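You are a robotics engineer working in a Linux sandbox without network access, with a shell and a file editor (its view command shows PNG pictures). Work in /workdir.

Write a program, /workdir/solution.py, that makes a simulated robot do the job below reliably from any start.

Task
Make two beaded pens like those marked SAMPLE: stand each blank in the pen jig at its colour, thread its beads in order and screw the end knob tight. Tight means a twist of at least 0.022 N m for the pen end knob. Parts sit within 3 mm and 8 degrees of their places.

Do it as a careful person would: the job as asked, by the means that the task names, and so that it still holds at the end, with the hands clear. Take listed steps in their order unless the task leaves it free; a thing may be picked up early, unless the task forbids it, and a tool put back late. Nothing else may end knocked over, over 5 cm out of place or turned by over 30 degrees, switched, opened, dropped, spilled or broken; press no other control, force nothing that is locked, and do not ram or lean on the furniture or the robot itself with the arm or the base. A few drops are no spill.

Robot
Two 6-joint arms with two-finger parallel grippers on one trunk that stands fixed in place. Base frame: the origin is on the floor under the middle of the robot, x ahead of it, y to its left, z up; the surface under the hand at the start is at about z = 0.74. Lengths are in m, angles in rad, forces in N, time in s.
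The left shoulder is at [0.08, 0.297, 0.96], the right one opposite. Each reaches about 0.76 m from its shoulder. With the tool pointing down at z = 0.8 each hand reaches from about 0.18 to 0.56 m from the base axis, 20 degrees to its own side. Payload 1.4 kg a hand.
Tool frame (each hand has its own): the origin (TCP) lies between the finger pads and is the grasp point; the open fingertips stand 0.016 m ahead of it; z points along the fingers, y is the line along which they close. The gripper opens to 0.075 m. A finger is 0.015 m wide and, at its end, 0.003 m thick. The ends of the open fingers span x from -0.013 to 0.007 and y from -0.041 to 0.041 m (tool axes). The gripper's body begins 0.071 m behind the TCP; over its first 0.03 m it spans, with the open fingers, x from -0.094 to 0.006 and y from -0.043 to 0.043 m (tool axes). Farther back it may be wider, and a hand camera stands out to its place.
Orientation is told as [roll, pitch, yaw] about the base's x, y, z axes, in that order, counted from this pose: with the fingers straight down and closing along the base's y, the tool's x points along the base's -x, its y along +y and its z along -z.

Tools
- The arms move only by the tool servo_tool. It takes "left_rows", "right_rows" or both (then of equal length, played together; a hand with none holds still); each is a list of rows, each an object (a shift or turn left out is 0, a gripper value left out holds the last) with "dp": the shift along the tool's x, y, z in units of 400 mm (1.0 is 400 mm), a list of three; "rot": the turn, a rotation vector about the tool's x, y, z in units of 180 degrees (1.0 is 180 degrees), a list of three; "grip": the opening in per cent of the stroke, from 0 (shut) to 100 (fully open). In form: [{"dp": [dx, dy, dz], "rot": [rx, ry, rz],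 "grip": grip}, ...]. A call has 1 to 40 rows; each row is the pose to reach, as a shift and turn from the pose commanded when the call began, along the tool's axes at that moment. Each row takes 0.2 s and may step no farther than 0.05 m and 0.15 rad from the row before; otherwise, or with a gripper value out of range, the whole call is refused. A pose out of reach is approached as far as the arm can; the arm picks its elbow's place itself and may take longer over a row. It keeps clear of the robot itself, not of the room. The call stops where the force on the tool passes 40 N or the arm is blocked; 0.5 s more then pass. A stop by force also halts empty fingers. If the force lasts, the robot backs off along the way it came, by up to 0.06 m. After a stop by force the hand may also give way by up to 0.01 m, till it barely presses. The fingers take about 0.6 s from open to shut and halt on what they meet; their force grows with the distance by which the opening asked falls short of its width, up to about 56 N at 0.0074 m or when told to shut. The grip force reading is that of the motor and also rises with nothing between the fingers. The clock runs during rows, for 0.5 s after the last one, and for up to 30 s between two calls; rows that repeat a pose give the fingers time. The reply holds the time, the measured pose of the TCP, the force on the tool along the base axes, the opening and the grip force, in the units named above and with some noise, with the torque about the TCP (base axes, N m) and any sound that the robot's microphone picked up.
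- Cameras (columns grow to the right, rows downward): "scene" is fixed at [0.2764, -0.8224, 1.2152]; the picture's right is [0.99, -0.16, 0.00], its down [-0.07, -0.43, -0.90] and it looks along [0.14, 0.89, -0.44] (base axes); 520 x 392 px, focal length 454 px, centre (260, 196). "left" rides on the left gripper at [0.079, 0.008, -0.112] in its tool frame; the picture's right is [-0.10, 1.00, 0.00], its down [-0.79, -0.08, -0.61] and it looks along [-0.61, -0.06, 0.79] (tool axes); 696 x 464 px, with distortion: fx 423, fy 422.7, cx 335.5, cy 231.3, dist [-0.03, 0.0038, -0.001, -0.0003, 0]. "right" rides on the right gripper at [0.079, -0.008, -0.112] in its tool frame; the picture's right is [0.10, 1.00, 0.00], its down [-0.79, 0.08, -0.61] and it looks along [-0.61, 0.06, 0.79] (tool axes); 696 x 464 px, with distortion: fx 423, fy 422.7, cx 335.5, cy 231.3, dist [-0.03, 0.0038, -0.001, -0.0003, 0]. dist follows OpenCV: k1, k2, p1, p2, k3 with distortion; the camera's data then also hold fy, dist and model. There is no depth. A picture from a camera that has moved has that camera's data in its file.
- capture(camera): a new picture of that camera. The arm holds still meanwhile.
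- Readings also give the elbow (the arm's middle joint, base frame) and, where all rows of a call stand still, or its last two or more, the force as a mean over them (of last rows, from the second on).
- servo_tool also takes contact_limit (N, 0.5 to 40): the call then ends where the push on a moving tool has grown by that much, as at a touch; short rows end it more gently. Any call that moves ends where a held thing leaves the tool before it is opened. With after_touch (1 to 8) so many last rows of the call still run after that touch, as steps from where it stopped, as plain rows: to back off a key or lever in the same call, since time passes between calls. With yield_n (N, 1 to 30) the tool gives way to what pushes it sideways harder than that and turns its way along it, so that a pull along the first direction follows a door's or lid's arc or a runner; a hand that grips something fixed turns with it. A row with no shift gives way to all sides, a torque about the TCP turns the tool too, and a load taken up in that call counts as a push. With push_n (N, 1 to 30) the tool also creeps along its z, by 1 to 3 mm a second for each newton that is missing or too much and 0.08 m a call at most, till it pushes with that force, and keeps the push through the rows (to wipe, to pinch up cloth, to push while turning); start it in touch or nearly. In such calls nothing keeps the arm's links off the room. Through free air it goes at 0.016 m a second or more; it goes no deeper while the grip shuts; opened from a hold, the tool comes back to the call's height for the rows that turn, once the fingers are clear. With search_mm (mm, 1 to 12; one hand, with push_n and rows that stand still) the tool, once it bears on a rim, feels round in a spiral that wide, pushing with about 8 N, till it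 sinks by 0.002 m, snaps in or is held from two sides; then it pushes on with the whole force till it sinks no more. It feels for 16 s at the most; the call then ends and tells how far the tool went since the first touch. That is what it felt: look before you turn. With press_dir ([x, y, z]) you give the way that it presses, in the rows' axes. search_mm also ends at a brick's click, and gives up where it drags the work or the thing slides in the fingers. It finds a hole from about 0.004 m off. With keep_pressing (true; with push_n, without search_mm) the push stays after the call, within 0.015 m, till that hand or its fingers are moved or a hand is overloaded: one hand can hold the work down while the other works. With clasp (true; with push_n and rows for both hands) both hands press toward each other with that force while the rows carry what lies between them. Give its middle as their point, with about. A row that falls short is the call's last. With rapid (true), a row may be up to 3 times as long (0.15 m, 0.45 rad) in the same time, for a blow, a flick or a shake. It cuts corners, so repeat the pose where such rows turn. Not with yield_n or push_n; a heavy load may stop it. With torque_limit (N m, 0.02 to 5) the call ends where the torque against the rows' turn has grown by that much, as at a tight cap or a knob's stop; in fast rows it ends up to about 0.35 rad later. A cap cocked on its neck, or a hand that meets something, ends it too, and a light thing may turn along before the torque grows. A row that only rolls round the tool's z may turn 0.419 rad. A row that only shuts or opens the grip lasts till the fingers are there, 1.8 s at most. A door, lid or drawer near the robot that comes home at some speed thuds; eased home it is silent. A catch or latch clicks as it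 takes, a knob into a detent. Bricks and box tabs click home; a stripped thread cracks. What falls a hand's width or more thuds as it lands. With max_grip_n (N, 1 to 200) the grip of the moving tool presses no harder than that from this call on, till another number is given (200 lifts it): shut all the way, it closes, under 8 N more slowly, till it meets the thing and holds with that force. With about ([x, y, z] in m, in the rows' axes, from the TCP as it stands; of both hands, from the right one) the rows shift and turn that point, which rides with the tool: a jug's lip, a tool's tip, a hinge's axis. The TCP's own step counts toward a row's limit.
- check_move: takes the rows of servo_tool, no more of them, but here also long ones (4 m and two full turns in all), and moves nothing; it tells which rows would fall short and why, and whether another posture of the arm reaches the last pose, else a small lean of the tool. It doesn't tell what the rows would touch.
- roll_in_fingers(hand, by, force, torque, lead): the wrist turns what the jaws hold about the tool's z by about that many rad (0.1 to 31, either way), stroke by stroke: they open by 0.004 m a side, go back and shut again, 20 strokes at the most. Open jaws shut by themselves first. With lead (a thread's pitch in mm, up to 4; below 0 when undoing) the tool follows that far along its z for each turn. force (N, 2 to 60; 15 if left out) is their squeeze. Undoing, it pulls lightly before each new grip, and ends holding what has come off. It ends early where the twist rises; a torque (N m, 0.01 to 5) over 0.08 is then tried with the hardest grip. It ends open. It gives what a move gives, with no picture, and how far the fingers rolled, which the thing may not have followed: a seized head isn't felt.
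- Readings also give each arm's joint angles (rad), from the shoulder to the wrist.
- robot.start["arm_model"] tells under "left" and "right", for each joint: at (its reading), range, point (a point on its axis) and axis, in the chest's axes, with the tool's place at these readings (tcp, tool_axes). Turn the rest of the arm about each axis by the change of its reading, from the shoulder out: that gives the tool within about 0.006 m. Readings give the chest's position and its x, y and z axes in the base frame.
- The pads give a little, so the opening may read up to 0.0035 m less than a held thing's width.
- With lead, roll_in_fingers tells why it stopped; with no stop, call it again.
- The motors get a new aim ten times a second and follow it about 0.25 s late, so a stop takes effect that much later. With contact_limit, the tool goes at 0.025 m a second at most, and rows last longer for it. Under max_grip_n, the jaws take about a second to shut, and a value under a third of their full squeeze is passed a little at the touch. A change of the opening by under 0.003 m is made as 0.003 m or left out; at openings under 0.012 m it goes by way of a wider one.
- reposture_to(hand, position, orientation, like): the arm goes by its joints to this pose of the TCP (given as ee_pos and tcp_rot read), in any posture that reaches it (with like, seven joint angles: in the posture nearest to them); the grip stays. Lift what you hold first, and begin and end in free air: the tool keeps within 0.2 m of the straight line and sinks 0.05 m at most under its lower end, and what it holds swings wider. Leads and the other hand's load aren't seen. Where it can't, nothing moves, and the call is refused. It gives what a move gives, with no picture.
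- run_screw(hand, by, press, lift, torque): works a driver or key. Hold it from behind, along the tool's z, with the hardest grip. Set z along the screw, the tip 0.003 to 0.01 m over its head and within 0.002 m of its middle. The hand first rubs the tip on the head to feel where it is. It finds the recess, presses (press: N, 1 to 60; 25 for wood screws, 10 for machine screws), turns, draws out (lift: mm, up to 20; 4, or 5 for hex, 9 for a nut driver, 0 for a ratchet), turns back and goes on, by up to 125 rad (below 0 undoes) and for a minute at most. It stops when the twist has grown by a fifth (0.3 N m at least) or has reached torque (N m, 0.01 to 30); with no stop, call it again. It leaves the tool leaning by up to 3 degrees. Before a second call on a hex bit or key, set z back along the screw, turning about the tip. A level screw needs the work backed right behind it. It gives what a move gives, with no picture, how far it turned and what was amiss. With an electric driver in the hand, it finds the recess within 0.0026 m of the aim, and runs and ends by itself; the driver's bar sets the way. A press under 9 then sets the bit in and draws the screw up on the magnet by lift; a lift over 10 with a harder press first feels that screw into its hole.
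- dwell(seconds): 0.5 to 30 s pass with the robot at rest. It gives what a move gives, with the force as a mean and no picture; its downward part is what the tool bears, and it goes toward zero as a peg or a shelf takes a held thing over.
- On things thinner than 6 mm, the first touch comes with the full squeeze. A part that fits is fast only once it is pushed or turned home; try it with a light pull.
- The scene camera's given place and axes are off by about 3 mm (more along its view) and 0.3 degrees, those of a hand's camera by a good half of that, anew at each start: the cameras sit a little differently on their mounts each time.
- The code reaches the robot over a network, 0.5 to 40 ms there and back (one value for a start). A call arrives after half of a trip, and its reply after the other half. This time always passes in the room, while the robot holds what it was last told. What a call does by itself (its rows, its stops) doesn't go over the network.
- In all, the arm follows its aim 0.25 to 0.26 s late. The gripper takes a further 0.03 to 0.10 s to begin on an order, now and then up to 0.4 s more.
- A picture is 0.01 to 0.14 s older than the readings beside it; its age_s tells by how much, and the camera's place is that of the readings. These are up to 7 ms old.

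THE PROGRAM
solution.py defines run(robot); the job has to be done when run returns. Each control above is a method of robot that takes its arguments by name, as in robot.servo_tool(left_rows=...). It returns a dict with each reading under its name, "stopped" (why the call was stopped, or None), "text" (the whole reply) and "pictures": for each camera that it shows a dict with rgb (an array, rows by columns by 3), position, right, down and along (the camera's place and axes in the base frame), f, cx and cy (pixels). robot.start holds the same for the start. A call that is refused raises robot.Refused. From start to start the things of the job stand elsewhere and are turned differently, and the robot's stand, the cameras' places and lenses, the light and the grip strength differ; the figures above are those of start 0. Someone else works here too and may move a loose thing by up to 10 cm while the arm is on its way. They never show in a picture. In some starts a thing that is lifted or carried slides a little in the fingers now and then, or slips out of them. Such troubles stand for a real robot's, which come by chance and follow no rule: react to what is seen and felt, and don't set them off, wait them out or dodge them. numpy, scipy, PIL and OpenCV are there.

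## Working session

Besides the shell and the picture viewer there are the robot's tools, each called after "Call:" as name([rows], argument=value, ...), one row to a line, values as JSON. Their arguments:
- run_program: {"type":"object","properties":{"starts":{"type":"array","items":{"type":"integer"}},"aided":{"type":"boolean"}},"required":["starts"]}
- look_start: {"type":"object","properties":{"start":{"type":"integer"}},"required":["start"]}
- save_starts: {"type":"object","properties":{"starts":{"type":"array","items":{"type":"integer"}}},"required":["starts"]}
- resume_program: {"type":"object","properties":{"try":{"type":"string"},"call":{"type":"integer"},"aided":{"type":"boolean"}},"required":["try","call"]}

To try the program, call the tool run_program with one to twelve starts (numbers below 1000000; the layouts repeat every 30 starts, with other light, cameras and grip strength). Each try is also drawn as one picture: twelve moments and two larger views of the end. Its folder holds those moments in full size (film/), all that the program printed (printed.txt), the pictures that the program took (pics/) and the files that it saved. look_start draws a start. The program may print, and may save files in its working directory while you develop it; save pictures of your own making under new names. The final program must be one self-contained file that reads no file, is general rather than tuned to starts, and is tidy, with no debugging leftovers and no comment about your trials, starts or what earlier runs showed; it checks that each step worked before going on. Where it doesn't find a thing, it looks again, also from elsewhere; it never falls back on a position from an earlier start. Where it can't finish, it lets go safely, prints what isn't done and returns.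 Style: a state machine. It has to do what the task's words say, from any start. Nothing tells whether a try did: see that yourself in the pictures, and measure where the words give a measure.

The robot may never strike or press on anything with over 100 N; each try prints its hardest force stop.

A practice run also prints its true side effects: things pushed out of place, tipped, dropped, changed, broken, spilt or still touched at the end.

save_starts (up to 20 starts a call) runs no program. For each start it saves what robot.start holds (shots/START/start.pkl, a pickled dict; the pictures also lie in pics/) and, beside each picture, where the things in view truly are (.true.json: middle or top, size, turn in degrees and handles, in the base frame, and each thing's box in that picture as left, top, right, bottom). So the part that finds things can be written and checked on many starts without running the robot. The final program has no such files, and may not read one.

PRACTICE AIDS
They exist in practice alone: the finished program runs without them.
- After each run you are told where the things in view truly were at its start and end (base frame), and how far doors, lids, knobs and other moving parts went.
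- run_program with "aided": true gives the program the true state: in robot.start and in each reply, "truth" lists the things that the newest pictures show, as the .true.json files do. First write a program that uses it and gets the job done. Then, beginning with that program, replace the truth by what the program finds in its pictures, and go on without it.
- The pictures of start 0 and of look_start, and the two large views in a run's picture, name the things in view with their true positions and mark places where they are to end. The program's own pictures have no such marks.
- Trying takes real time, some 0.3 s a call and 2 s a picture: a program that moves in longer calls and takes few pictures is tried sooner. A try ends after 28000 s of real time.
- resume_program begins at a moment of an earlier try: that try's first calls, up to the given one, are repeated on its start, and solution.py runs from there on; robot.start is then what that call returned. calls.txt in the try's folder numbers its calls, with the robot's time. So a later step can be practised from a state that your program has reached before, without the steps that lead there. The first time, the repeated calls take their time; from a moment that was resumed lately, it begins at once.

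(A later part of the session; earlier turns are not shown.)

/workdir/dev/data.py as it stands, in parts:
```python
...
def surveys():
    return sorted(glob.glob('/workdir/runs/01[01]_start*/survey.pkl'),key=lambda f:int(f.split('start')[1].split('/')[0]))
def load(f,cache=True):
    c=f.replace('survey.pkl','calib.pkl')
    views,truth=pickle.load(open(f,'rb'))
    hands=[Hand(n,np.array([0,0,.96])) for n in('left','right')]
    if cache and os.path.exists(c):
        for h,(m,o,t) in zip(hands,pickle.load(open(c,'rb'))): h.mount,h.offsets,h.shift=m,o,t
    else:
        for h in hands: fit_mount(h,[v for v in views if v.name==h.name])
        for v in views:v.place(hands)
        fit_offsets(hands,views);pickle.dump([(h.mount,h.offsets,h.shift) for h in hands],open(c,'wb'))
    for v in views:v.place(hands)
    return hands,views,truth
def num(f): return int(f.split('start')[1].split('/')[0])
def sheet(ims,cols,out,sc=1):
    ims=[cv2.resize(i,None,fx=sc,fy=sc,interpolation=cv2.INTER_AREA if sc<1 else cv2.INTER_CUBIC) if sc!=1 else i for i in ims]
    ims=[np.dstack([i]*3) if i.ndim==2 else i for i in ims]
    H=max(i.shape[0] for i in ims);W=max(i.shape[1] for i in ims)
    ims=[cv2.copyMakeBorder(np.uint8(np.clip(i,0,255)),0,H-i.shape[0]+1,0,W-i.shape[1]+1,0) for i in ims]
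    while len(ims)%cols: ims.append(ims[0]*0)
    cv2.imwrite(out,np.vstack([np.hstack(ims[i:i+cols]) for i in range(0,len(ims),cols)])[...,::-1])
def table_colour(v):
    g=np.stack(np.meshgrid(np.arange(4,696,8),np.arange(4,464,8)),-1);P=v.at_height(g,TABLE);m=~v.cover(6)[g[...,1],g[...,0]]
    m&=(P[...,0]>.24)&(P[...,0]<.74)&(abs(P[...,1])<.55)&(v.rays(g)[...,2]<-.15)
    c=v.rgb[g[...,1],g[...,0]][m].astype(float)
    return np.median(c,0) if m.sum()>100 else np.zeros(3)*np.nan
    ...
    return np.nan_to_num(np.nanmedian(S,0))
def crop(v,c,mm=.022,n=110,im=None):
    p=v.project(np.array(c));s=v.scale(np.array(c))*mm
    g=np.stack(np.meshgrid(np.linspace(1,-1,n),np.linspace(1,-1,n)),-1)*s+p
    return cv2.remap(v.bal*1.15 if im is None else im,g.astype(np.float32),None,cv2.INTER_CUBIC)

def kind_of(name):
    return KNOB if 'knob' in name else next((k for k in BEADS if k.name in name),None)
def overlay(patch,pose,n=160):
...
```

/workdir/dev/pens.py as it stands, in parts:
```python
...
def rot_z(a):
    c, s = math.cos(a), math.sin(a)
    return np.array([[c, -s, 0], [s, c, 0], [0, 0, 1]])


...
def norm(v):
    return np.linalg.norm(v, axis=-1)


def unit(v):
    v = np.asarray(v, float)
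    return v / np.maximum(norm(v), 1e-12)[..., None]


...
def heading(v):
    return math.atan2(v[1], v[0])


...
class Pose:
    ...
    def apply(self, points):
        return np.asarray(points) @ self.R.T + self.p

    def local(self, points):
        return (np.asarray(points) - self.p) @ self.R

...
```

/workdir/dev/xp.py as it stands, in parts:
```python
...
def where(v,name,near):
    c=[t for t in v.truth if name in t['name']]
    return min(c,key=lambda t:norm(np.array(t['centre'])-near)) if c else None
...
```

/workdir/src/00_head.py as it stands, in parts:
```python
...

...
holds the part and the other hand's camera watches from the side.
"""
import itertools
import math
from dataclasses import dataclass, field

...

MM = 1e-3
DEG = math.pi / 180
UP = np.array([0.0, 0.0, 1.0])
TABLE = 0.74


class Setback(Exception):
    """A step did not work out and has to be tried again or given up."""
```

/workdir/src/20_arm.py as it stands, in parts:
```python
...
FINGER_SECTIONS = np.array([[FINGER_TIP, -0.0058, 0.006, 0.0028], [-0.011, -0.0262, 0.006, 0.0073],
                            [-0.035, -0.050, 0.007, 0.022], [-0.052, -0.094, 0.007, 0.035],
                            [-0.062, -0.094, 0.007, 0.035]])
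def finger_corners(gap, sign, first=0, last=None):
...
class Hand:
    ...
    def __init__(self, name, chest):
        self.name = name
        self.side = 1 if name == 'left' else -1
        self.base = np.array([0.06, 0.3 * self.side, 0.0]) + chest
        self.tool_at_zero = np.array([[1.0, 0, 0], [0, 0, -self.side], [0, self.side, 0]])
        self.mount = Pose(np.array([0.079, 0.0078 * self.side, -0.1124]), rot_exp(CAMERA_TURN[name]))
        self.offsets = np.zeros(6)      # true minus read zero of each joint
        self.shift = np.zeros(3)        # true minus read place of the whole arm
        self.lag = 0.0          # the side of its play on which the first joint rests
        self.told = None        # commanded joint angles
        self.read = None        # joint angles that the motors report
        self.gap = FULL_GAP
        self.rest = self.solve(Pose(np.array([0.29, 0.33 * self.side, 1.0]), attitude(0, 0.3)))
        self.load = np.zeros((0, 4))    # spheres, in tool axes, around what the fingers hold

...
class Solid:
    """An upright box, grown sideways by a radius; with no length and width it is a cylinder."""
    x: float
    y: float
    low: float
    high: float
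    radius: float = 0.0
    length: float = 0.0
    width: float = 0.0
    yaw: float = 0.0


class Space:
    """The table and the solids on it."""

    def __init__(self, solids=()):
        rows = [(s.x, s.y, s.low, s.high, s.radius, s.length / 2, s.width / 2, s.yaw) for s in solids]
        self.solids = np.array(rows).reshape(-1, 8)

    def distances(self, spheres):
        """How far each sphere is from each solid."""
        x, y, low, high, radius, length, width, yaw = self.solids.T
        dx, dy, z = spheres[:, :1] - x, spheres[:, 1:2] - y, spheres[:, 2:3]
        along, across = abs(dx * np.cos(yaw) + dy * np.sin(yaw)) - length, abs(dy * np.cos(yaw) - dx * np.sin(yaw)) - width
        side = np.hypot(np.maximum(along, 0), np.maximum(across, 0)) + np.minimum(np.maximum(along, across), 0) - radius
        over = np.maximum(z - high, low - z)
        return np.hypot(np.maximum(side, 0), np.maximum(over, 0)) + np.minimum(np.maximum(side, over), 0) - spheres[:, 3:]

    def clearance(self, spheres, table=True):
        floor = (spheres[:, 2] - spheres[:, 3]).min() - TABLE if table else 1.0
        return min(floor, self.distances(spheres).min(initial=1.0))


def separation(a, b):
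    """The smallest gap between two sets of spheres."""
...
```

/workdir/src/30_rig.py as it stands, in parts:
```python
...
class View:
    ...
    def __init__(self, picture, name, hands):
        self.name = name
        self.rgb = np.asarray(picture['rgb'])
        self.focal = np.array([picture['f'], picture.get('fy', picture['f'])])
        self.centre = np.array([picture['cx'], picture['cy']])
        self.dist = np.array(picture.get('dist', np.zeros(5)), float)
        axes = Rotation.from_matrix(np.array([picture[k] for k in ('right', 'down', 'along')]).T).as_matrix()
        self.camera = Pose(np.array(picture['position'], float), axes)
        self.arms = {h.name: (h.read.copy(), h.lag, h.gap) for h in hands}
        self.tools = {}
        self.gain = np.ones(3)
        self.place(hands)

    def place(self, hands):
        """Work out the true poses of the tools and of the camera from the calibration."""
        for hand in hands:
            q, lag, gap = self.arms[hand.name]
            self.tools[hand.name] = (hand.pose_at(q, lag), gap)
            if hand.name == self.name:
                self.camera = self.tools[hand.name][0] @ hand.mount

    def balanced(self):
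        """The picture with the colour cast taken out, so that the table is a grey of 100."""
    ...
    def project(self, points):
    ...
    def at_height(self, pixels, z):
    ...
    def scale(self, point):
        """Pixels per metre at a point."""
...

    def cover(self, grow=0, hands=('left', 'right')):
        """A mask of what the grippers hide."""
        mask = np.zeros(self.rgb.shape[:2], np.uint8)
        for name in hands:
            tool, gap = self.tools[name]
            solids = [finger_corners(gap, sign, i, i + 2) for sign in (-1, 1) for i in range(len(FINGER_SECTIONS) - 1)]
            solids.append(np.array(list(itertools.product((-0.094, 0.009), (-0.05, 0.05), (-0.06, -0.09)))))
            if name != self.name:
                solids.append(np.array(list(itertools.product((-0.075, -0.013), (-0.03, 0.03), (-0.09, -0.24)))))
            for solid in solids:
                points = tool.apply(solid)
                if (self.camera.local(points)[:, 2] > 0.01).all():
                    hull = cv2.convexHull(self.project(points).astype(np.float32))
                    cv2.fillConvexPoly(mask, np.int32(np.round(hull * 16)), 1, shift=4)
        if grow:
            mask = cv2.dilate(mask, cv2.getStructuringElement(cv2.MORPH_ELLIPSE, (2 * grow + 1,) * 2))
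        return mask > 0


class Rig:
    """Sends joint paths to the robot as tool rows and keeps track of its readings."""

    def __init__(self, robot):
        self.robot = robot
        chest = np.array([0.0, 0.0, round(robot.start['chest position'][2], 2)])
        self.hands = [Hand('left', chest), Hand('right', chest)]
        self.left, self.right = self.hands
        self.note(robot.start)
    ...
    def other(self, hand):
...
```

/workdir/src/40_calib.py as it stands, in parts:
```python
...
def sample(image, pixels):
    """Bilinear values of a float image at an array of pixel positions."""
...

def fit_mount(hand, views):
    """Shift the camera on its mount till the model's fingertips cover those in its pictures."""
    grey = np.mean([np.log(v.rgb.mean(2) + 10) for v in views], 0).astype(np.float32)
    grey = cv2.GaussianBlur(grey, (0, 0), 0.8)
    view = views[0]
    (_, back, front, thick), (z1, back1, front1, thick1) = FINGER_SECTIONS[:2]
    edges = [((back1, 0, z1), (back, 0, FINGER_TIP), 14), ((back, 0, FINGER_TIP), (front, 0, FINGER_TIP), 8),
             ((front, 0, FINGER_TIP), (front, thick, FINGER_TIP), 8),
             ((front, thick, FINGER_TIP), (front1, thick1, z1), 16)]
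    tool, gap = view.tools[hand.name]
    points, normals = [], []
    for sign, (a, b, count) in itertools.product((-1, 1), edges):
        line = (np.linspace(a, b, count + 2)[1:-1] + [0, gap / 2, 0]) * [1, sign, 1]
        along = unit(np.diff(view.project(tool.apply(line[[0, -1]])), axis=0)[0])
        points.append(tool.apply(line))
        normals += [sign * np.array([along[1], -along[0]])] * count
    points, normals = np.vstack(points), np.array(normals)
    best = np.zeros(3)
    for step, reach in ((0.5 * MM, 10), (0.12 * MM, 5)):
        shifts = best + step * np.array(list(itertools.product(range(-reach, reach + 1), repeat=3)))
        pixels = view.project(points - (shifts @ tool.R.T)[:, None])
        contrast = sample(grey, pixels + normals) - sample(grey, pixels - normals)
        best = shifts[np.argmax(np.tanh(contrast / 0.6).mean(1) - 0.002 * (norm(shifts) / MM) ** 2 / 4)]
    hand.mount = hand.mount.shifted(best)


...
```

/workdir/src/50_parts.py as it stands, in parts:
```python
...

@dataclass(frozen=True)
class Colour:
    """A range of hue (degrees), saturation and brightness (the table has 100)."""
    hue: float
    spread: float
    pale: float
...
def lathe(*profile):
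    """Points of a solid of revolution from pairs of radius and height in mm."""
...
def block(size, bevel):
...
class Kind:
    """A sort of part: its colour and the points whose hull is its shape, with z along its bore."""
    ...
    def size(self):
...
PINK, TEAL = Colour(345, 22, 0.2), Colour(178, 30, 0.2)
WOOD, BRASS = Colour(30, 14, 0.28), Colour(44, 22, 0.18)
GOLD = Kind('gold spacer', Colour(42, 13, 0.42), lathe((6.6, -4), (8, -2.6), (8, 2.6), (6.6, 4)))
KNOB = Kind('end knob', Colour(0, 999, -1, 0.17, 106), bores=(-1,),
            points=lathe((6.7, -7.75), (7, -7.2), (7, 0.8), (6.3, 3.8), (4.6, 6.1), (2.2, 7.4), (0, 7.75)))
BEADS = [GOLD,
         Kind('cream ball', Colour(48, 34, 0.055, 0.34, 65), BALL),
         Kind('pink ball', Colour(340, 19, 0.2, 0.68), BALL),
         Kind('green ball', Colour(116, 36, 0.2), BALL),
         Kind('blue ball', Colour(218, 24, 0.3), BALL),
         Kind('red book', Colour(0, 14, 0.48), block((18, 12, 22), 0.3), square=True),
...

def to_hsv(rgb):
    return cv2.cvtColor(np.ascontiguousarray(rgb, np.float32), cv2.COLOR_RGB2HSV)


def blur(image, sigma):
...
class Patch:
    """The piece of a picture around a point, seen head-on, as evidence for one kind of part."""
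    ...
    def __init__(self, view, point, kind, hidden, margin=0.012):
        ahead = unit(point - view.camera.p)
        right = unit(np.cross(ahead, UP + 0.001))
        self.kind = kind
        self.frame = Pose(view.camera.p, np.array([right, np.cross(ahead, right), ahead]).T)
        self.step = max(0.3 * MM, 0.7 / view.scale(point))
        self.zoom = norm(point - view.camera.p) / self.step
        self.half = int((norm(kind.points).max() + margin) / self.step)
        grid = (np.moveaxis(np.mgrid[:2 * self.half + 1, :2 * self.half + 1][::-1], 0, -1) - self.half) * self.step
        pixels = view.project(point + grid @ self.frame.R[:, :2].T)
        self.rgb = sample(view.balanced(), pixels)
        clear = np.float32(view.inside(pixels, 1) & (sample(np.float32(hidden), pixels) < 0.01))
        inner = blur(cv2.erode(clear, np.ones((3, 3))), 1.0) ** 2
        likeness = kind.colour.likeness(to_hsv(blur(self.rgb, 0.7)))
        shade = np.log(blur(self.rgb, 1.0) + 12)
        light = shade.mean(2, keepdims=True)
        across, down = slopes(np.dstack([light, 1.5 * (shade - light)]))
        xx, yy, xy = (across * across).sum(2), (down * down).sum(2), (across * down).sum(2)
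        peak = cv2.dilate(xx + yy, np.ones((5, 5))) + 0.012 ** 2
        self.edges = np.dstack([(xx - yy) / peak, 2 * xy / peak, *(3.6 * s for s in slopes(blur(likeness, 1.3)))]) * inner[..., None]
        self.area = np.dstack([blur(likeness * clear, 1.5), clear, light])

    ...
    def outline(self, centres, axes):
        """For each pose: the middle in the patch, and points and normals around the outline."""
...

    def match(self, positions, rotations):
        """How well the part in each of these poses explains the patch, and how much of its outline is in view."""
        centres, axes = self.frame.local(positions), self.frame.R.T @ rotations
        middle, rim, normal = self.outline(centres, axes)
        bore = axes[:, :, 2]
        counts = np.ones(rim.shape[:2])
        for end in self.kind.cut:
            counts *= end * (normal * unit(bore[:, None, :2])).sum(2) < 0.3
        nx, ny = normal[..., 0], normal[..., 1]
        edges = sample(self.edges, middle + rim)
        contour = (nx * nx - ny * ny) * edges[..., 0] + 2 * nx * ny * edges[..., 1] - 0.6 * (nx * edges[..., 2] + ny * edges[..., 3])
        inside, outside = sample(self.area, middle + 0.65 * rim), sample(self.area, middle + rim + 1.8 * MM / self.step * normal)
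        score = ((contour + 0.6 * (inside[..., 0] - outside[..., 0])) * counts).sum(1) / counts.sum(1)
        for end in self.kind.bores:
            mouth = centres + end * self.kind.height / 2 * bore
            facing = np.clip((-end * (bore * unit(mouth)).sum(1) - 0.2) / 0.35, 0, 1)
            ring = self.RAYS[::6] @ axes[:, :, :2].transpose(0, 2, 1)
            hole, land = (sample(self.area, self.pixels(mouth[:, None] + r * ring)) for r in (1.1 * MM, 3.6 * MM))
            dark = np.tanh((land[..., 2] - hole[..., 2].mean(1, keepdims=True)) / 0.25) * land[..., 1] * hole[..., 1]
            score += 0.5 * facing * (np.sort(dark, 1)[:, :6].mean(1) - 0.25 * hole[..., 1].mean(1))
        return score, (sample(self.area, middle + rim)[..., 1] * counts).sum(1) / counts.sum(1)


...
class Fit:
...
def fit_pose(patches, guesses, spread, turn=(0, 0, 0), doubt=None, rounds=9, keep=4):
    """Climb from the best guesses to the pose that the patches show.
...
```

View /workdir/tmp/a.png

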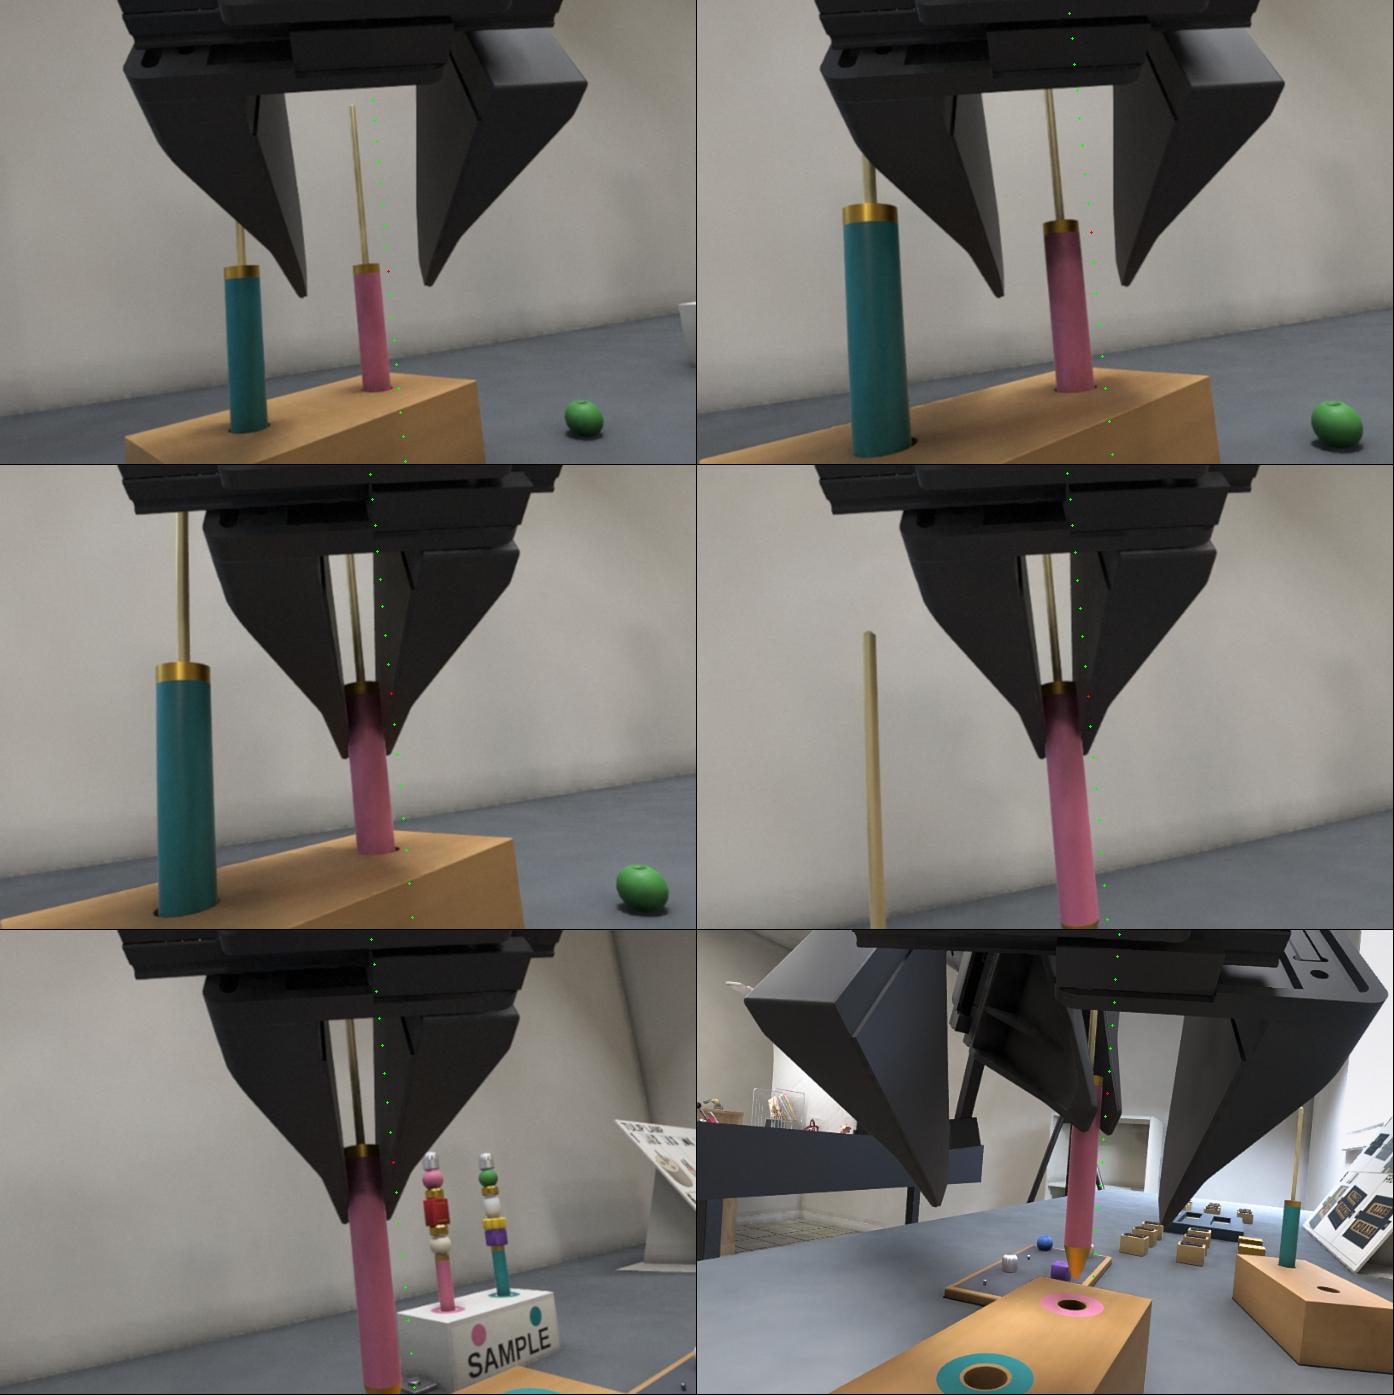

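```bash
cd /workdir && python - <<'E'
s=open('/workdir/src/30_rig.py').read()
a=s.index('    def cover(self');b=s.index('class Rig:')
s=s[:a]+'''    def mask(self, solids, grow=0):
        """The pixels that these convex solids, each given by its corners, cover."""
        mask = np.zeros(self.rgb.shape[:2], np.uint8)
        for corners in solids:
            if (self.camera.local(corners)[:, 2] > 0.01).all():
                hull = cv2.convexHull(self.project(corners).astype(np.float32))
                cv2.fillConvexPoly(mask, np.int32(np.round(hull * 16)), 1, shift=4)
        if grow:
            mask = cv2.dilate(mask, cv2.getStructuringElement(cv2.MORPH_ELLIPSE, (2 * grow + 1,) * 2))
        return mask > 0

    def cover(self, grow=0, behind=None):
        """The pixels that the grippers hide, but for the finger (hand's name, side) that is behind."""
        solids = []
        for name, (tool, gap) in self.tools.items():
            own = [finger_corners(gap, sign, i, i + 2) for sign in (-1, 1) if (name, sign) != behind
                   for i in range(len(FINGER_SECTIONS) - 1)]
            own.append(np.array(list(itertools.product((-0.094, 0.009), (-0.05, 0.05), (-0.06, -0.09)))))
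            if name != self.name:
                own.append(np.array(list(itertools.product((-0.075, -0.013), (-0.03, 0.03), (-0.09, -0.24)))))
            solids += [tool.apply(corners) for corners in own]
        return self.mask(solids, grow)

    def table_colour(self):
        """The usual colour of the table in this picture; None where it shows too little of it."""
        pixels = np.moveaxis(np.mgrid[4:self.rgb.shape[1]:8, 4:self.rgb.shape[0]:8], 0, -1).reshape(-1, 2)
        x, y, _ = self.at_height(pixels, TABLE).T
        pixels = pixels[(x > 0.24) & (x < 0.74) & (abs(y) < 0.55) & ~self.cover(6)[pixels[:, 1], pixels[:, 0]]]
        return np.median(self.rgb[pixels[:, 1], pixels[:, 0]], 0) + 0.5 if len(pixels) > 100 else None


'''+s[b:]
s=s.replace('''        self.gain = np.ones(3)
''','')
s=s.replace('''                self.camera = self.tools[hand.name][0] @ hand.mount
''','''                self.camera = self.tools[hand.name][0] @ hand.mount
                self.gain = hand.gain
''')
open('/workdir/src/30_rig.py','w').write(s)
s=open('/workdir/src/20_arm.py').read()
s=s.replace('''        self.lag = 0.0  ''','''        self.gain = np.ones(3)          # takes the colour cast out of its camera's pictures
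        self.lag = 0.0  ''')
s=s.replace('''    yaw: float = 0.0

''','''    yaw: float = 0.0

    @classmethod
    def around(cls, points):
        (x, y), (length, width), degrees = cv2.minAreaRect(np.float32(points[:, :2]))
        return cls(x, y, points[:, 2].min(), points[:, 2].max(), 0.0, length, width, degrees * DEG)

    @property
    def frame(self):
        return Pose(np.array([self.x, self.y, (self.low + self.high) / 2]), rot_z(self.yaw))

    @property
    def halves(self):
        return np.array([self.length / 2 + self.radius, self.width / 2 + self.radius, (self.high - self.low) / 2])

    @property
    def corners(self):
        return self.frame.apply(np.array(list(itertools.product((-1, 1), repeat=3))) * self.halves)

    def may_hide(self, point, eye):
        """False where the point and the eye lie outside the same face."""
        a, b = self.frame.local([point, eye])
        return not ((np.minimum(abs(a), abs(b)) > self.halves) & (a * b > 0)).any()

''',1)
s=s.replace("\n\n\n\n@dataclass","\n\n\n@dataclass")
open('/workdir/src/20_arm.py','w').write(s)
s=open('/workdir/src/40_calib.py').read()
s=s.replace('''def fit_mount(''','''def fit_gain(hand, views):
    colours = [colour for colour in (view.table_colour() for view in views) if colour is not None]
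    hand.gain = 100 / np.median(colours, 0)


def fit_mount(''')
open('/workdir/src/40_calib.py','w').write(s)
s=open('/workdir/src/50_parts.py').read()
s=s.replace('''        likeness = kind.colour.likeness(to_hsv(blur(self.rgb, 0.7)))
''','''        usual = np.median(self.rgb.max(2)[clear > 0]) if clear.any() else 100
        likeness = kind.colour.likeness(to_hsv(blur(self.rgb, 0.7) * (100 / np.clip(usual, 40, 125))))
''')
s=s.replace('''

def to_hsv''','''# A blank's origin is the middle of its barrel.
BLANK_FOOT, BLANK_COLLAR, BLANK_TIP = -0.049, 0.039, 0.115
BLANKS = {name: Kind(f'{name} blank', colour, lathe((6, -35), (6, 35)), bores=())
          for name, colour in (('pink', PINK), ('teal', TEAL))}
RINGS = {name: Kind(f'{name} ring', kind.colour, lathe((14, 0)), bores=()) for name, kind in BLANKS.items()}
HOLDER = Kind('blank holder', WOOD, block((120, 60, 40), 0), bores=())
BOARD = Kind('bead board', WOOD, block((180, 95, 12), 0), bores=())


def to_hsv''')
s=s.replace('''        self.step = max(0.3 * MM, 0.7 / view.scale(point))''','''        self.step = max(0.3 * MM, 0.7 / view.scale(point), norm(kind.points).max() / 110)''')
open('/workdir/src/50_parts.py','w').write(s)
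s=open('/workdir/dev/data.py').read()
s=s.replace("    for v in views:v.place(hands)\n    return hands,views,truth","    for v in views:v.place(hands)\n    for h in hands: fit_gain(h,[v for v in views if v.name==h.name])\n    for v in views:v.place(hands);v.bal=v.balanced()\n    return hands,views,truth")
a=s.index('def table_colour');b=s.index('def crop');s=s[:a]+s[b:]
open('/workdir/dev/data.py','w').write(s)
E
cat > src/60_scene.py <<'E'
# ---------------------------------------------------------------- what stands on the table

JIG_TOP, SAMPLE_TOP, HOLDER_TOP = TABLE + 0.05, TABLE + 0.045, TABLE + 0.04
FELT, RIM = TABLE + 0.008, TABLE + 0.012
STANDING = TABLE + 0.055        # the height of a standing blank's origin
STACK = 0.07                    # the beads of one pen
CELL = 2 * MM
GRID = np.moveaxis(np.mgrid[0.17:0.8:CELL, -0.62:0.5:CELL], 0, -1)
ANY_WAY = Rotation.random(700, random_state=0).as_matrix()


@dataclass(eq=False)
class Part:
    kind: Kind
    pose: Pose
    quality: float = 0.0

    @property
    def axis(self):
        return self.pose.R[:, 2]

    @property
    def solids(self):
        body = Solid.around(self.pose.apply(self.kind.points))
        if self.kind in BLANKS.values():
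            return [body, Solid.around(self.pose.apply(lathe((1.5, BLANK_FOOT / MM), (1.5, BLANK_TIP / MM))))]
        if not self.kind.square and abs(self.axis[2]) > 0.99:
            return [Solid(body.x, body.y, body.low, body.high, self.kind.radius)]
        return [body]


def mosaic(views, z, solids=()):
    """The median of what the pictures show at one height, as hue, saturation and brightness on the grid."""
    points = np.dstack([GRID, np.full(GRID.shape[:2], z)])
    layers = []
    for view in views:
        colour = view.table_colour()
        exposure = 1 if colour is None else 100 / np.mean(colour * view.gain)
        image = view.balanced() * np.float32(exposure)
        image[view.cover(5) | view.mask([solid.corners for solid in solids], 2)] = np.nan
        pixels, sight = view.project(points), points - view.camera.p
        layers.append(sample(image, pixels))
        layers[-1][~view.inside(pixels) | (norm(sight) > 0.52) | (unit(sight)[..., 2] > -0.45)
                   | (sight @ view.camera.R[:, 2] < 0.05)] = np.nan
    layers = np.sort(layers, 0)
    count = np.isfinite(layers).sum(0, keepdims=True)
    return to_hsv(np.nan_to_num(np.take_along_axis(layers, count // 2, 0)[0]))


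def peaks(response, count, least):
    """The grid places of the highest local maxima."""
    tops = np.argwhere((response == cv2.dilate(response, np.ones((7, 7)))) & (response > least))
    return [GRID[tuple(top)] for top in sorted(tops, key=lambda top: -response[tuple(top)])[:count]]


def cell_at(place):
    return tuple(np.clip(np.round((place[:2] - GRID[0, 0]) / CELL).astype(int), 0, np.array(GRID.shape[:2]) - 1))


def footprint(solids, grow):
    mask = np.zeros(GRID.shape[:2], np.uint8)
    for solid in solids:
        corners = (dataclasses.replace(solid, radius=solid.radius + grow).corners[:, :2] - GRID[0, 0]) / CELL
        cv2.fillConvexPoly(mask, cv2.convexHull(np.int32(np.round(corners[:, ::-1]))), 1)
    return mask > 0


def patches_of(kind, point, views, solids=(), most=5, margin=0.012):
    """Evidence from the nearest pictures in which the point is in plain view."""
    patches = []
    for view in sorted(views, key=lambda view: norm(view.camera.p - point)):
        pixel = view.project(point)
        if view.camera.local(point)[2] > 0.05 and view.inside(pixel, 8) and len(patches) < most:
            hidden = view.cover(2) | view.mask([s.corners for s in solids if s.may_hide(point, view.camera.p)], 2)
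            if not hidden[int(pixel[1]), int(pixel[0])]:
                patches.append(Patch(view, point, kind, hidden, margin))
    return patches


def stub(blank):
    """What shows of a standing blank's barrel, about the blank's own origin."""
    return Kind(blank.name, blank.colour, lathe((6, 0), (6, 35)), bores=(), cut=(-1,))


def scatter(point, reach, step, turns=(0,)):
    offsets = np.arange(-reach, reach + step / 2, step)
    return [Pose(point + [dx, dy, 0], rot_z(turn)) for dx in offsets for dy in offsets for turn in turns]


def fit_upright(kind, point, views, solids=(), reach=0.006, turns=(0,)):
    """Fit an upright thing whose height is known."""
    patches = patches_of(kind, point, views, solids, margin=reach + 0.008)
    if not patches:
        return Fit(Pose(point, np.eye(3)), 0.0, 0.0, 0.0)
    return fit_pose(patches, scatter(point, reach, reach / 3, turns), np.diag([reach / 3, reach / 3, MM]),
                    (0, 0, 0.06 * (len(turns) > 1)), lambda p, R: 0.02 * ((p[:, 2] - point[2]) / MM) ** 2)


class Scene:
    """The jig, the samples, the loose things and how far each pen has got."""

    def __init__(self):
        self.holes = {}         # the mouth of each colour's hole in the jig
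        self.samples = {}       # the origin of each colour's sample pen
        self.fixtures = []
        self.holder = []
        self.boards = []
        self.clutter = []
        self.parts = []
        self.pens = {}          # the height of what is threaded on each blank in the jig

    def pen_solids(self, name):
        x, y, _ = self.holes[name]
        collar = STANDING + BLANK_COLLAR
        solids = [Solid(x, y, TABLE, collar, 0.008), Solid(x, y, TABLE, STANDING + BLANK_TIP, 0.004)]
        return solids + [Solid(x, y, collar, collar + self.pens[name], 0.013)] * (self.pens[name] > 0)

    def tall_solids(self, without=None):
        return (self.fixtures + self.holder + [s for name in self.pens if name != without for s in self.pen_solids(name)]
                + [s for part in self.parts if part.kind in BLANKS.values() and part is not without for s in part.solids])

    def space(self, without=None):
        """Everything that the arms have to keep clear of, but for one part or the pen of one colour."""
        solids = self.tall_solids(without) + self.clutter
        solids += [s for part in self.parts if part.kind not in BLANKS.values() and part is not without for s in part.solids]
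        for board in self.boards:
            solids.append(dataclasses.replace(board, high=FELT))
            for sign in (-1, 1):
                end, side = board.frame.apply(sign * (board.halves - 2 * MM) * np.eye(3)[:2])
                solids += [Solid(*end[:2], TABLE, RIM, 0, 4 * MM, board.width, board.yaw),
                           Solid(*side[:2], TABLE, RIM, 0, board.length, 4 * MM, board.yaw)]
        return Space(solids)

    def supports(self, point):
        """The heights on which a thing at this place may rest."""
        for board in self.boards:
            inside = (board.halves - abs(board.frame.local(point)))[:2].min()
            if inside > -0.008:
                return np.array([FELT] if inside > 0.014 else [TABLE, FELT, RIM])
        return np.array([TABLE])

    def find_fixtures(self, views):
        """The jig and the block of samples each bear a pink and a teal ring, the one on wood, the other on white."""
        top = mosaic(views, (JIG_TOP + SAMPLE_TOP) / 2)
        distance = norm(np.moveaxis(np.mgrid[-10:11, -10:11], 0, -1)) * CELL
        ring, land = abs(distance - 0.0105) < 0.003, distance > 0.016
        template = np.float32(ring / ring.sum() - 0.5 * land / land.sum())
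        pinks, teals = (peaks(cv2.filter2D(kind.colour.likeness(top), -1, template), 8, 0.12) for kind in RINGS.values())
        pairs = [(a, b) for a in pinks for b in teals if abs(norm(a - b) - 0.07) < 0.012]
        wood, white = (blur(colour.likeness(top), 3) for colour in (WOOD, Colour(0, 999, -1, 0.2, 130)))
        jig = next((pair for pair in pairs if wood[cell_at(np.mean(pair, 0))] > 0.5), None)
        samples = next((pair for pair in pairs if white[cell_at(np.mean(pair, 0))] > 0.3), None)
        if jig is None or samples is None:
            raise Setback('the jig or the samples are not in view')
        rings = [fit_upright(kind, np.r_[place, JIG_TOP], views) for kind, place in zip(RINGS.values(), jig)]
        pens = [fit_upright(stub(kind), np.r_[place, STANDING], views, reach=0.012)
                for kind, place in zip(BLANKS.values(), samples)]
        if min(fit.quality for fit in rings + pens) < 0.5:
            raise Setback('the jig or the samples are not seen clearly')
        self.holes = {name: np.r_[fit.pose.p[:2], JIG_TOP] for name, fit in zip(BLANKS, rings)}
        self.samples = {name: fit.pose.p for name, fit in zip(BLANKS, pens)}
        self.fixtures = [Solid(x, y, TABLE, TABLE + 0.185, 0.012) for x, y, _ in self.samples.values()]
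        for (a, b), high in ((self.holes.values(), JIG_TOP), (self.samples.values(), SAMPLE_TOP)):
            x, y, _ = (a + b) / 2
            self.fixtures += [Solid(x, y, TABLE, high, 0, 0.13, 0.06, heading(a - b)),
                              Solid(x, y, TABLE, TABLE + 0.003, 0, 0.17, 0.02, heading(a - b))]

    def read_sample(self, name, views):
        """The row of beads that best explains a sample pen, from its collar up."""
        collar = self.samples[name] + BLANK_COLLAR * UP
        levels = np.arange(round(STACK / MM))
        worth = {}
        for kind in BEADS:
            patches = patches_of(kind, collar + STACK / 2 * UP, views, most=4, margin=0.036)
            if not patches:
                raise Setback(f'the {name} sample is not in view')
            centres = collar + (levels * MM + kind.height / 2)[:, None] * UP
            turns = np.arange(0, 180, 15) * DEG if kind.square else [0]
            worth[kind] = np.max([np.mean([patch.colouring(centres, np.tile(rot_z(turn), (len(levels), 1, 1)))
                                           for patch in patches], 0) for turn in turns], 0)
        best = {0: (0.0, [])}
        for level_, kind in itertools.product(levels, BEADS):
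            if level_ in best:
                height = round(kind.height / MM)
                total = best[level_][0] + worth[kind][level_] * height - 1
                if total > best.get(level_ + height, (-math.inf,))[0]:
                    best[level_ + height] = (total, best[level_][1] + [kind])
        total, beads = best[len(levels)]
        return beads, total / len(levels)

    def find_loose(self, views):
        """Make the list of loose things anew."""
        self.holder, self.boards, self.clutter, self.parts = [], [], [], []
        self.find_holder(views)
        low = mosaic(views, RIM, self.tall_solids())
        self.find_boards(WOOD.likeness(low), views)
        seen = low[..., 2] > 0
        usual = cv2.medianBlur(np.uint8(np.where(seen, low[..., 2], 100).clip(0, 255)), 21)
        evened = low * np.dstack([np.ones(usual.shape + (2,)), 100 / np.clip(usual, 50, 125)])
        found = []
        for kind in BEADS + [KNOB]:
            likeness = kind.colour.likeness(evened)
            for place in peaks(blur(likeness, 2) - blur(likeness, 5), 9 if kind in (GOLD, KNOB) else 4, 0.05):
                found.append(self.locate(kind, np.r_[place, self.supports(np.r_[place, 0])[0] + kind.height / 2], views))
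        for part in sorted(filter(None, found), key=lambda part: -part.quality):
            if all(norm(part.pose.p - other.pose.p) > 0.012 for other in self.parts):
                self.parts.append(part)
        known = footprint(self.tall_solids() + self.boards + [s for part in self.parts for s in part.solids], 0.008)
        odd = seen & ~known & ((low[..., 1] > 0.25) | (abs(low[..., 2] - 105) > 60))
        odd = cv2.morphologyEx(cv2.morphologyEx(np.uint8(odd), cv2.MORPH_CLOSE, np.ones((3, 3))), cv2.MORPH_OPEN, np.ones((4, 4)))
        labels, count = ndimage.label(odd)
        for label in range(1, count + 1):
            solid = Solid.around(np.c_[GRID[labels == label], np.full((labels == label).sum(), TABLE)])
            solid.high += 0.026 if min(solid.length, solid.width) < 0.045 else 0.15
            self.clutter.append(solid)

    def find_holder(self, views):
        wood = WOOD.likeness(mosaic(views, HOLDER_TOP)) * ~footprint(self.fixtures, 0.008)
        for place in peaks(blur(wood, 10), 1, 0.45):
            holder = fit_upright(HOLDER, np.r_[place, HOLDER_TOP - HOLDER.height / 2], views, self.tall_solids(),
                                 0.021, np.arange(0, 180, 9) * DEG).pose
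            self.holder = [Solid(*holder.p[:2], TABLE, HOLDER_TOP, 0, *HOLDER.size[:2], heading(holder.R[:, 0]))]
            for kind in (kind for name, kind in BLANKS.items() if name not in self.pens):
                fits = [fit_upright(stub(kind), np.r_[holder.apply([x, 0, 0])[:2], STANDING - MM], views, reach=0.009)
                        for x in (-0.03, 0.03)]
                best = max(fits, key=lambda fit: fit.quality)
                if best.quality > 0.7:
                    self.parts.append(Part(kind, best.pose, best.quality))

    def find_boards(self, wood, views):
        offsets = np.moveaxis(np.mgrid[-56:57, -56:57], 0, -1) * CELL
        turns = np.arange(0, 180, 2) * DEG
        responses = []
        for turn in turns:
            inside = (BOARD.size[:2] / 2 - abs(offsets @ rot_z(turn)[:2, :2])).min(-1)
            rim, felt = abs(inside - 2 * MM) < 3 * MM, inside > 8 * MM
            responses.append(cv2.filter2D(wood, -1, np.float32(rim / rim.sum() - felt / felt.sum()), borderType=cv2.BORDER_CONSTANT))
        for place in peaks(np.max(responses, 0), 6, 0.33):
            if all(norm(place - [board.x, board.y]) > 0.09 for board in self.boards):
                turn = turns[np.argmax([response[cell_at(place)] for response in responses])]
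                pose = fit_upright(BOARD, np.r_[place, RIM - BOARD.height / 2], views, self.tall_solids(), 0.003,
                                   (turn - DEG, turn + DEG)).pose
                self.boards.append(Solid(*pose.p[:2], TABLE, RIM, 0, *BOARD.size[:2], heading(pose.R[:, 0])))

    def locate(self, kind, point, views):
        """The part of this kind that rests near a point, however it lies; None if the pictures show none."""
        patches = patches_of(kind, point, views, self.tall_solids())
        if not patches:
            return None
        supports = self.supports(point)

        def doubt(positions, rotations):
            lowest = positions[:, 2] + (rotations[:, 2] @ kind.points.T).min(1)
            return 0.012 * (abs(lowest[:, None] - supports).min(1) / MM) ** 2

        def resting(place, R):
            return [Pose(np.r_[place[:2], support - (kind.points @ R[2]).min()], R) for support in supports]

        turns = np.arange(0, 180, 15) * DEG if kind.square else (0,)
        guesses = [pose for guess in scatter(point, 0.005, 0.0025, turns) for pose in resting(guess.p, guess.R)]
        best = fit_pose(patches, guesses, 1.5 * MM * np.eye(3), (0, 0, 0.12 * kind.square), doubt)
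        if best.quality < 0.25:
            return None
        guesses = [pose for R in ANY_WAY[::len(supports)] for pose in resting(best.pose.p, R)]
        tilted = fit_pose(patches, guesses, 1.5 * MM * np.eye(3), (0.15, 0.15, 0.15 * kind.square), doubt, 12, 8)
        upright = tilted.pose.R[2, 2] if len(kind.bores) == 1 else abs(tilted.pose.R[2, 2])
        if tilted.score > best.score + 0.06 and upright < math.cos(12 * DEG):
            best = tilted
        return Part(kind, best.pose, best.quality) if best.quality > (0.45 if kind is KNOB else 0.7) else None

E
sed -i 's/^from dataclasses import dataclass, field/from dataclasses import dataclass/; s/^import itertools/import dataclasses\nimport itertools/' src/00_head.py
python - <<'E'
s=open('/workdir/src/50_parts.py').read()
s=s.replace('''    def match(self''','''    def colouring(self, positions, rotations):
        """How much more the inside of the outline has the part's colour than what lies beside it."""
        middle, rim, normal = self.outline(self.frame.local(positions), self.frame.R.T @ rotations)
        inside = np.mean([sample(self.area, middle + share * rim)[..., 0] for share in (0.3, 0.6, 0.85)], (0, 2))
        return inside - 0.5 * sample(self.area, middle + rim + 1.8 * MM / self.step * normal)[..., 0].mean(1)

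    def match(self''')
open('/workdir/src/50_parts.py','w').write(s)
E
sh dev/build.sh
cat > dev/tscene.py <<'E'
import sys;sys.path.insert(0,'/workdir/dev')
from data import *
import time
def draw(sc,low):
    im=np.uint8(np.clip(cv2.cvtColor(low,cv2.COLOR_HSV2RGB)*1.2,0,255));im=cv2.resize(im,None,fx=2,fy=2)
    def S(ss,col):
        for s in ss:
            c=(s.corners[:,:2]-GRID[0,0])/CELL*2+.5;cv2.polylines(im,[cv2.convexHull(np.int32(np.round(c[:,::-1])))],True,col,1)
    S(sc.fixtures+sc.holder+sc.boards,(0,255,255));S(sc.clutter,(255,0,0));S([s for p in sc.parts for s in p.solids],(0,255,0))
    return im[::-1,::-1]
def check(sc,truth):
    out=[];used=set()
    for t in truth:
        k=kind_of(t['name']) or next((b for n,b in BLANKS.items() if n+' pen' in t['name']),None);c=np.array(t['centre'])
        if 'board' in t['name']:
            d=min([norm(np.array([b.x,b.y])-c[:2]) for b in sc.boards],default=1)
            if d>.0025:out.append(f'BOARD {d*1e3:.0f}')
        if not k:continue
        if 'blank' in t['name']:c=c-.033*UP
        ps=[p for p in sc.parts if p.kind is k and norm(p.pose.p-c)<.01]
        if not ps: out.append(f'MISSING {k.name} {c}');continue
        p=ps[0];used.add(id(p));tilt=math.acos(p.axis[2])/DEG;T=t['tilt']
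        if k is not KNOB:tilt=min(tilt,180-tilt);T=min(T,180-T)
        if norm(p.pose.p-c)>.003 or max(T,tilt)>3 or p.quality<(.55 if k is KNOB else 1):out.append(f'{k.name} e={(p.pose.p-c)*1e3} tilt {tilt:.0f}/{T} q{p.quality:.2f}')
    out+=[f'EXTRA {p.kind.name} {p.pose.p} q{p.quality:.2f}' for p in sc.parts if id(p) not in used]
    return out
if __name__=='__main__':
  ims=[]
  for f in surveys():
    if len(sys.argv)>1 and str(num(f)) not in sys.argv[1:]:continue
    hands,views,truth=load(f);sc=Scene();t0=time.time()
    try: sc.find_fixtures(views)
    except Setback as e: print(num(f),e);continue
    t1=time.time();rec=[sc.read_sample(n,views) for n in BLANKS];t2=time.time();sc.find_loose(views);t3=time.time()
    print(num(f),'t %.1f %.1f %.1f'%(t1-t0,t2-t1,t3-t2),'hole gap %.1f %.1f'%(norm(sc.holes['pink']-sc.holes['teal'])*1e3,norm(sc.samples['pink']-sc.samples['teal'])*1e3),[(''.join(k.name[0] for k in b),round(float(q),2)) for b,q in rec],len(sc.boards),check(sc,truth))
    ims.append(draw(sc,mosaic(views,RIM,sc.tall_solids())))
  sheet(ims,2,'tmp/a.png',.7)
E
rm -f tmp/a.png; python dev/tscene.py 0 1 10 18 2>&1 | tail
```

```text
Traceback (most recent call last):
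  File "/workdir/dev/tscene.py", line 35, in <module>
    print(num(f),'t %.1f %.1f %.1f'%(t1-t0,t2-t1,t3-t2),'hole gap %.1f %.1f'%(norm(sc.holes['pink']-sc.holes['teal'])*1e3,norm(sc.samples['pink']-sc.samples['teal'])*1e3),[(''.join(k.name[0] for k in b),round(float(q),2)) for b,q in rec],len(sc.boards),check(sc,truth))
                                                                                                                                                                                                                                                             ~~~~~^^^^^^^^^^
  File "/workdir/dev/tscene.py", line 22, in check
    p=ps[0];used.add(id(p));tilt=math.acos(p.axis[2])/DEG;T=t['tilt']
                                 ~~~~~~~~~^^^^^^^^^^^
ValueError: math domain error
```

View /workdir/tmp/a.png

```text
The path /workdir/tmp/a.png does not exist. Please provide a valid path.
```

```bash
cd /workdir && sed -i 's/tilt=math.acos(p.axis\[2\])\/DEG/tilt=angle_between(p.axis,UP)\/DEG/' dev/tscene.py; rm -f tmp/a.png; python dev/tscene.py 0 1 10 18 2>&1 | tail
```

```text
0 t 1.5 1.5 16.1 hole gap 70.7 70.2 [('crggp', 0.39), ('yycgyg', 0.35)] 2 ['MISSING gold spacer [ 0.43 -0.09  0.74]', 'MISSING white barrel [ 0.39 -0.19  0.75]', 'BOARD 3', 'EXTRA end knob [ 0.39 -0.19  0.75] q1.61', 'EXTRA gold spacer [0.57 0.4  0.75] q0.85', 'EXTRA gold spacer [0.57 0.46 0.75] q0.81', 'EXTRA gold spacer [0.6  0.4  0.75] q0.80', 'EXTRA gold spacer [0.6  0.46 0.75] q0.80', 'EXTRA yellow daisy [ 0.43 -0.09  0.74] q0.75', 'EXTRA end knob [0.7  0.43 0.75] q0.60']
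1 t 1.4 1.5 14.5 hole gap 69.9 70.8 [('cgrgp', 0.51), ('pywgg', 0.45)] 2 ['cream ball e=[-0.19  0.32 -0.04] tilt 34/38 q1.97', 'MISSING gold spacer [ 0.6  -0.12  0.74]', 'white barrel e=[1.52 1.67 0.8 ] tilt 21/0 q1.34', 'MISSING end knob [0.39 0.09 0.76]', 'EXTRA gold spacer [0.58 0.34 0.75] q0.76', 'EXTRA gold spacer [0.6  0.34 0.75] q0.72', 'EXTRA end knob [0.71 0.37 0.75] q0.51', 'EXTRA end knob [0.72 0.47 0.75] q0.46']
10 t 1.4 1.5 14.6 hole gap 70.1 69.2 [('crggp', 0.42), ('pywgg', 0.32)] 2 ['red book e=[-2.88  0.24 -1.86] tilt 0/0 q1.45', 'gold spacer e=[-3.34 -0.65 -1.95] tilt 0/0 q1.70', 'yellow daisy e=[-2.24 -1.1  -2.09] tilt 0/0 q1.67', 'end knob e=[-1.96  0.12  0.89] tilt 89/90 q0.97', 'BOARD 4', 'EXTRA gold spacer [0.6  0.4  0.75] q0.76', 'EXTRA gold spacer [0.6  0.45 0.75] q0.75', 'EXTRA end knob [0.7  0.41 0.75] q0.74', 'EXTRA gold spacer [0.57 0.39 0.75] q0.72']
18 t 1.3 1.5 15.2 hole gap 69.9 70.6 [('crgpg', 0.42), ('gywog', 0.3)] 2 ['gold spacer e=[-3.26  1.21 -1.41] tilt 20/29 q1.33', 'yellow daisy e=[-2.31  0.15 -2.51] tilt 0/0 q1.31', 'white barrel e=[-4.37  1.03  2.03] tilt 84/85 q1.06', 'gold spacer e=[-1.94  0.08  3.42] tilt 27/0 q1.27', 'end knob e=[-3.49  1.56 -1.39] tilt 0/0 q0.71', 'end knob e=[-1.47  0.69  2.03] tilt 15/0 q0.95', 'blue ball e=[-2.65 -0.04  1.98] tilt 0/0 q2.13', 'BOARD 3', 'EXTRA gold spacer [0.57 0.34 0.75] q0.77', 'EXTRA gold spacer [0.57 0.4  0.75] q0.76', 'EXTRA gold spacer [0.6  0.4  0.75] q0.75', 'EXTRA gold spacer [0.6  0.34 0.75] q0.73', 'EXTRA end knob [ 0.64 -0.34  0.75] q0.60', 'EXTRA end knob [0.7  0.37 0.75] q0.54']
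```

View /workdir/tmp/a.png

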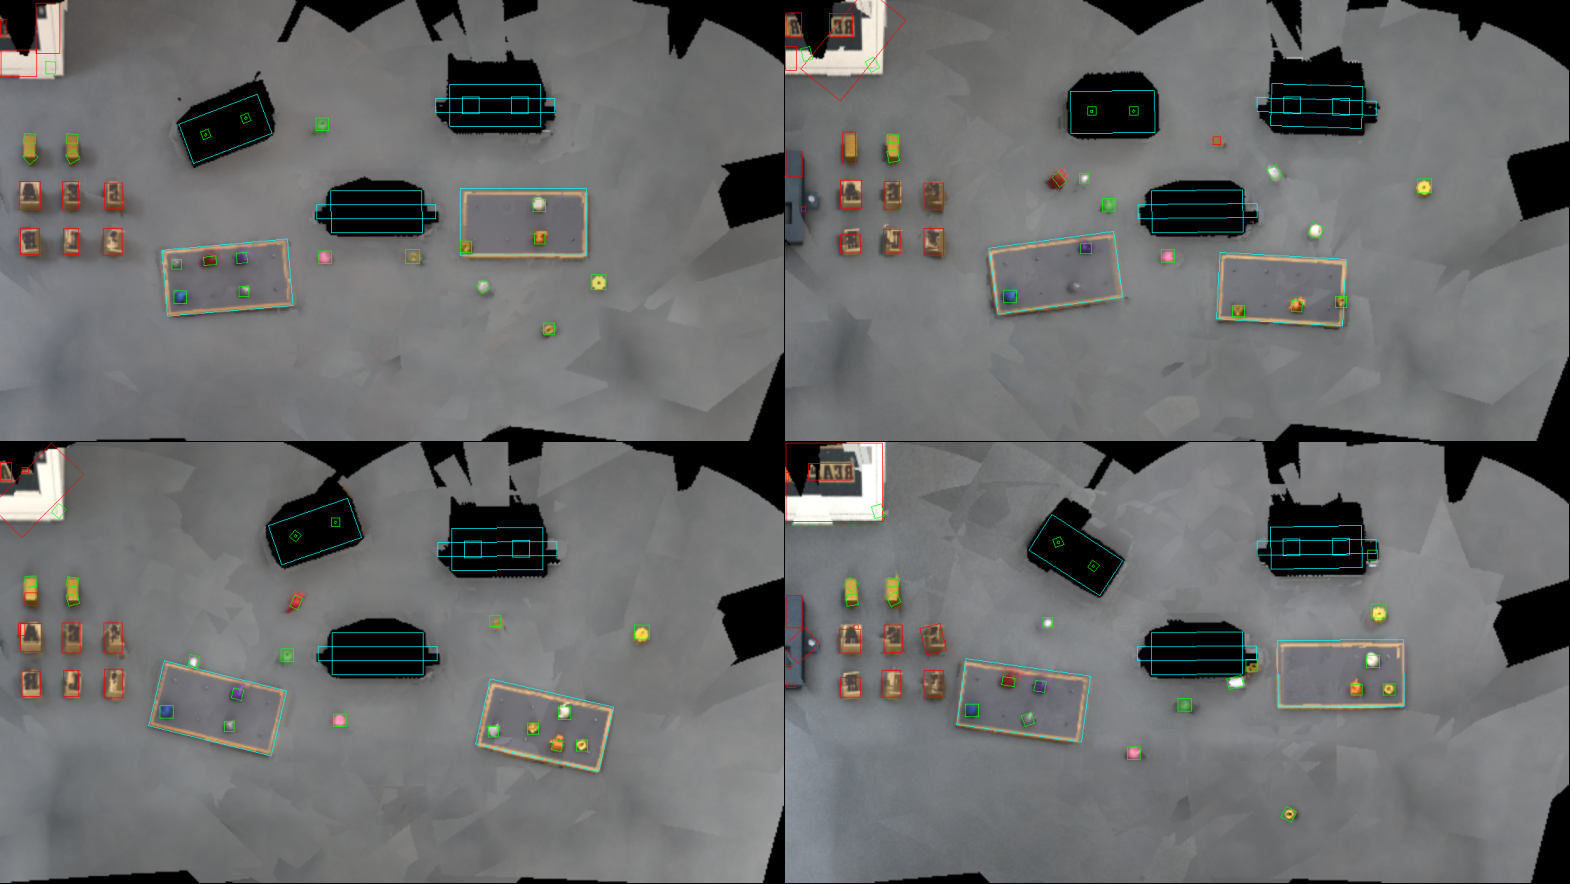

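```bash
cd /workdir && cat > tmp/t.py <<'E'
import sys;sys.path.insert(0,'dev')
from data import *
ims=[]
for f in surveys():
    if num(f) not in(0,10,18):continue
    hands,views,truth=load(f);sc=Scene();sc.find_fixtures(views);print(sc.samples)
    for n in BLANKS:
        c=sc.samples[n]+BLANK_COLLAR*UP
        for p in patches_of(GOLD,c+.035*UP,views,most=3,margin=.045):
            im=overlay(p,Pose(c+.004*UP,np.eye(3)),240);ims.append(im)
sheet(ims,6,'tmp/a.png')
E
rm -f tmp/a.png; python tmp/t.py 2>&1 | tail
```

```text
{'pink': array([ 0.65, -0.17,  0.79]), 'teal': array([ 0.65, -0.24,  0.79])}
{'pink': array([ 0.65, -0.18,  0.79]), 'teal': array([ 0.65, -0.25,  0.79])}
{'pink': array([ 0.65, -0.22,  0.79]), 'teal': array([ 0.65, -0.3 ,  0.79])}
```

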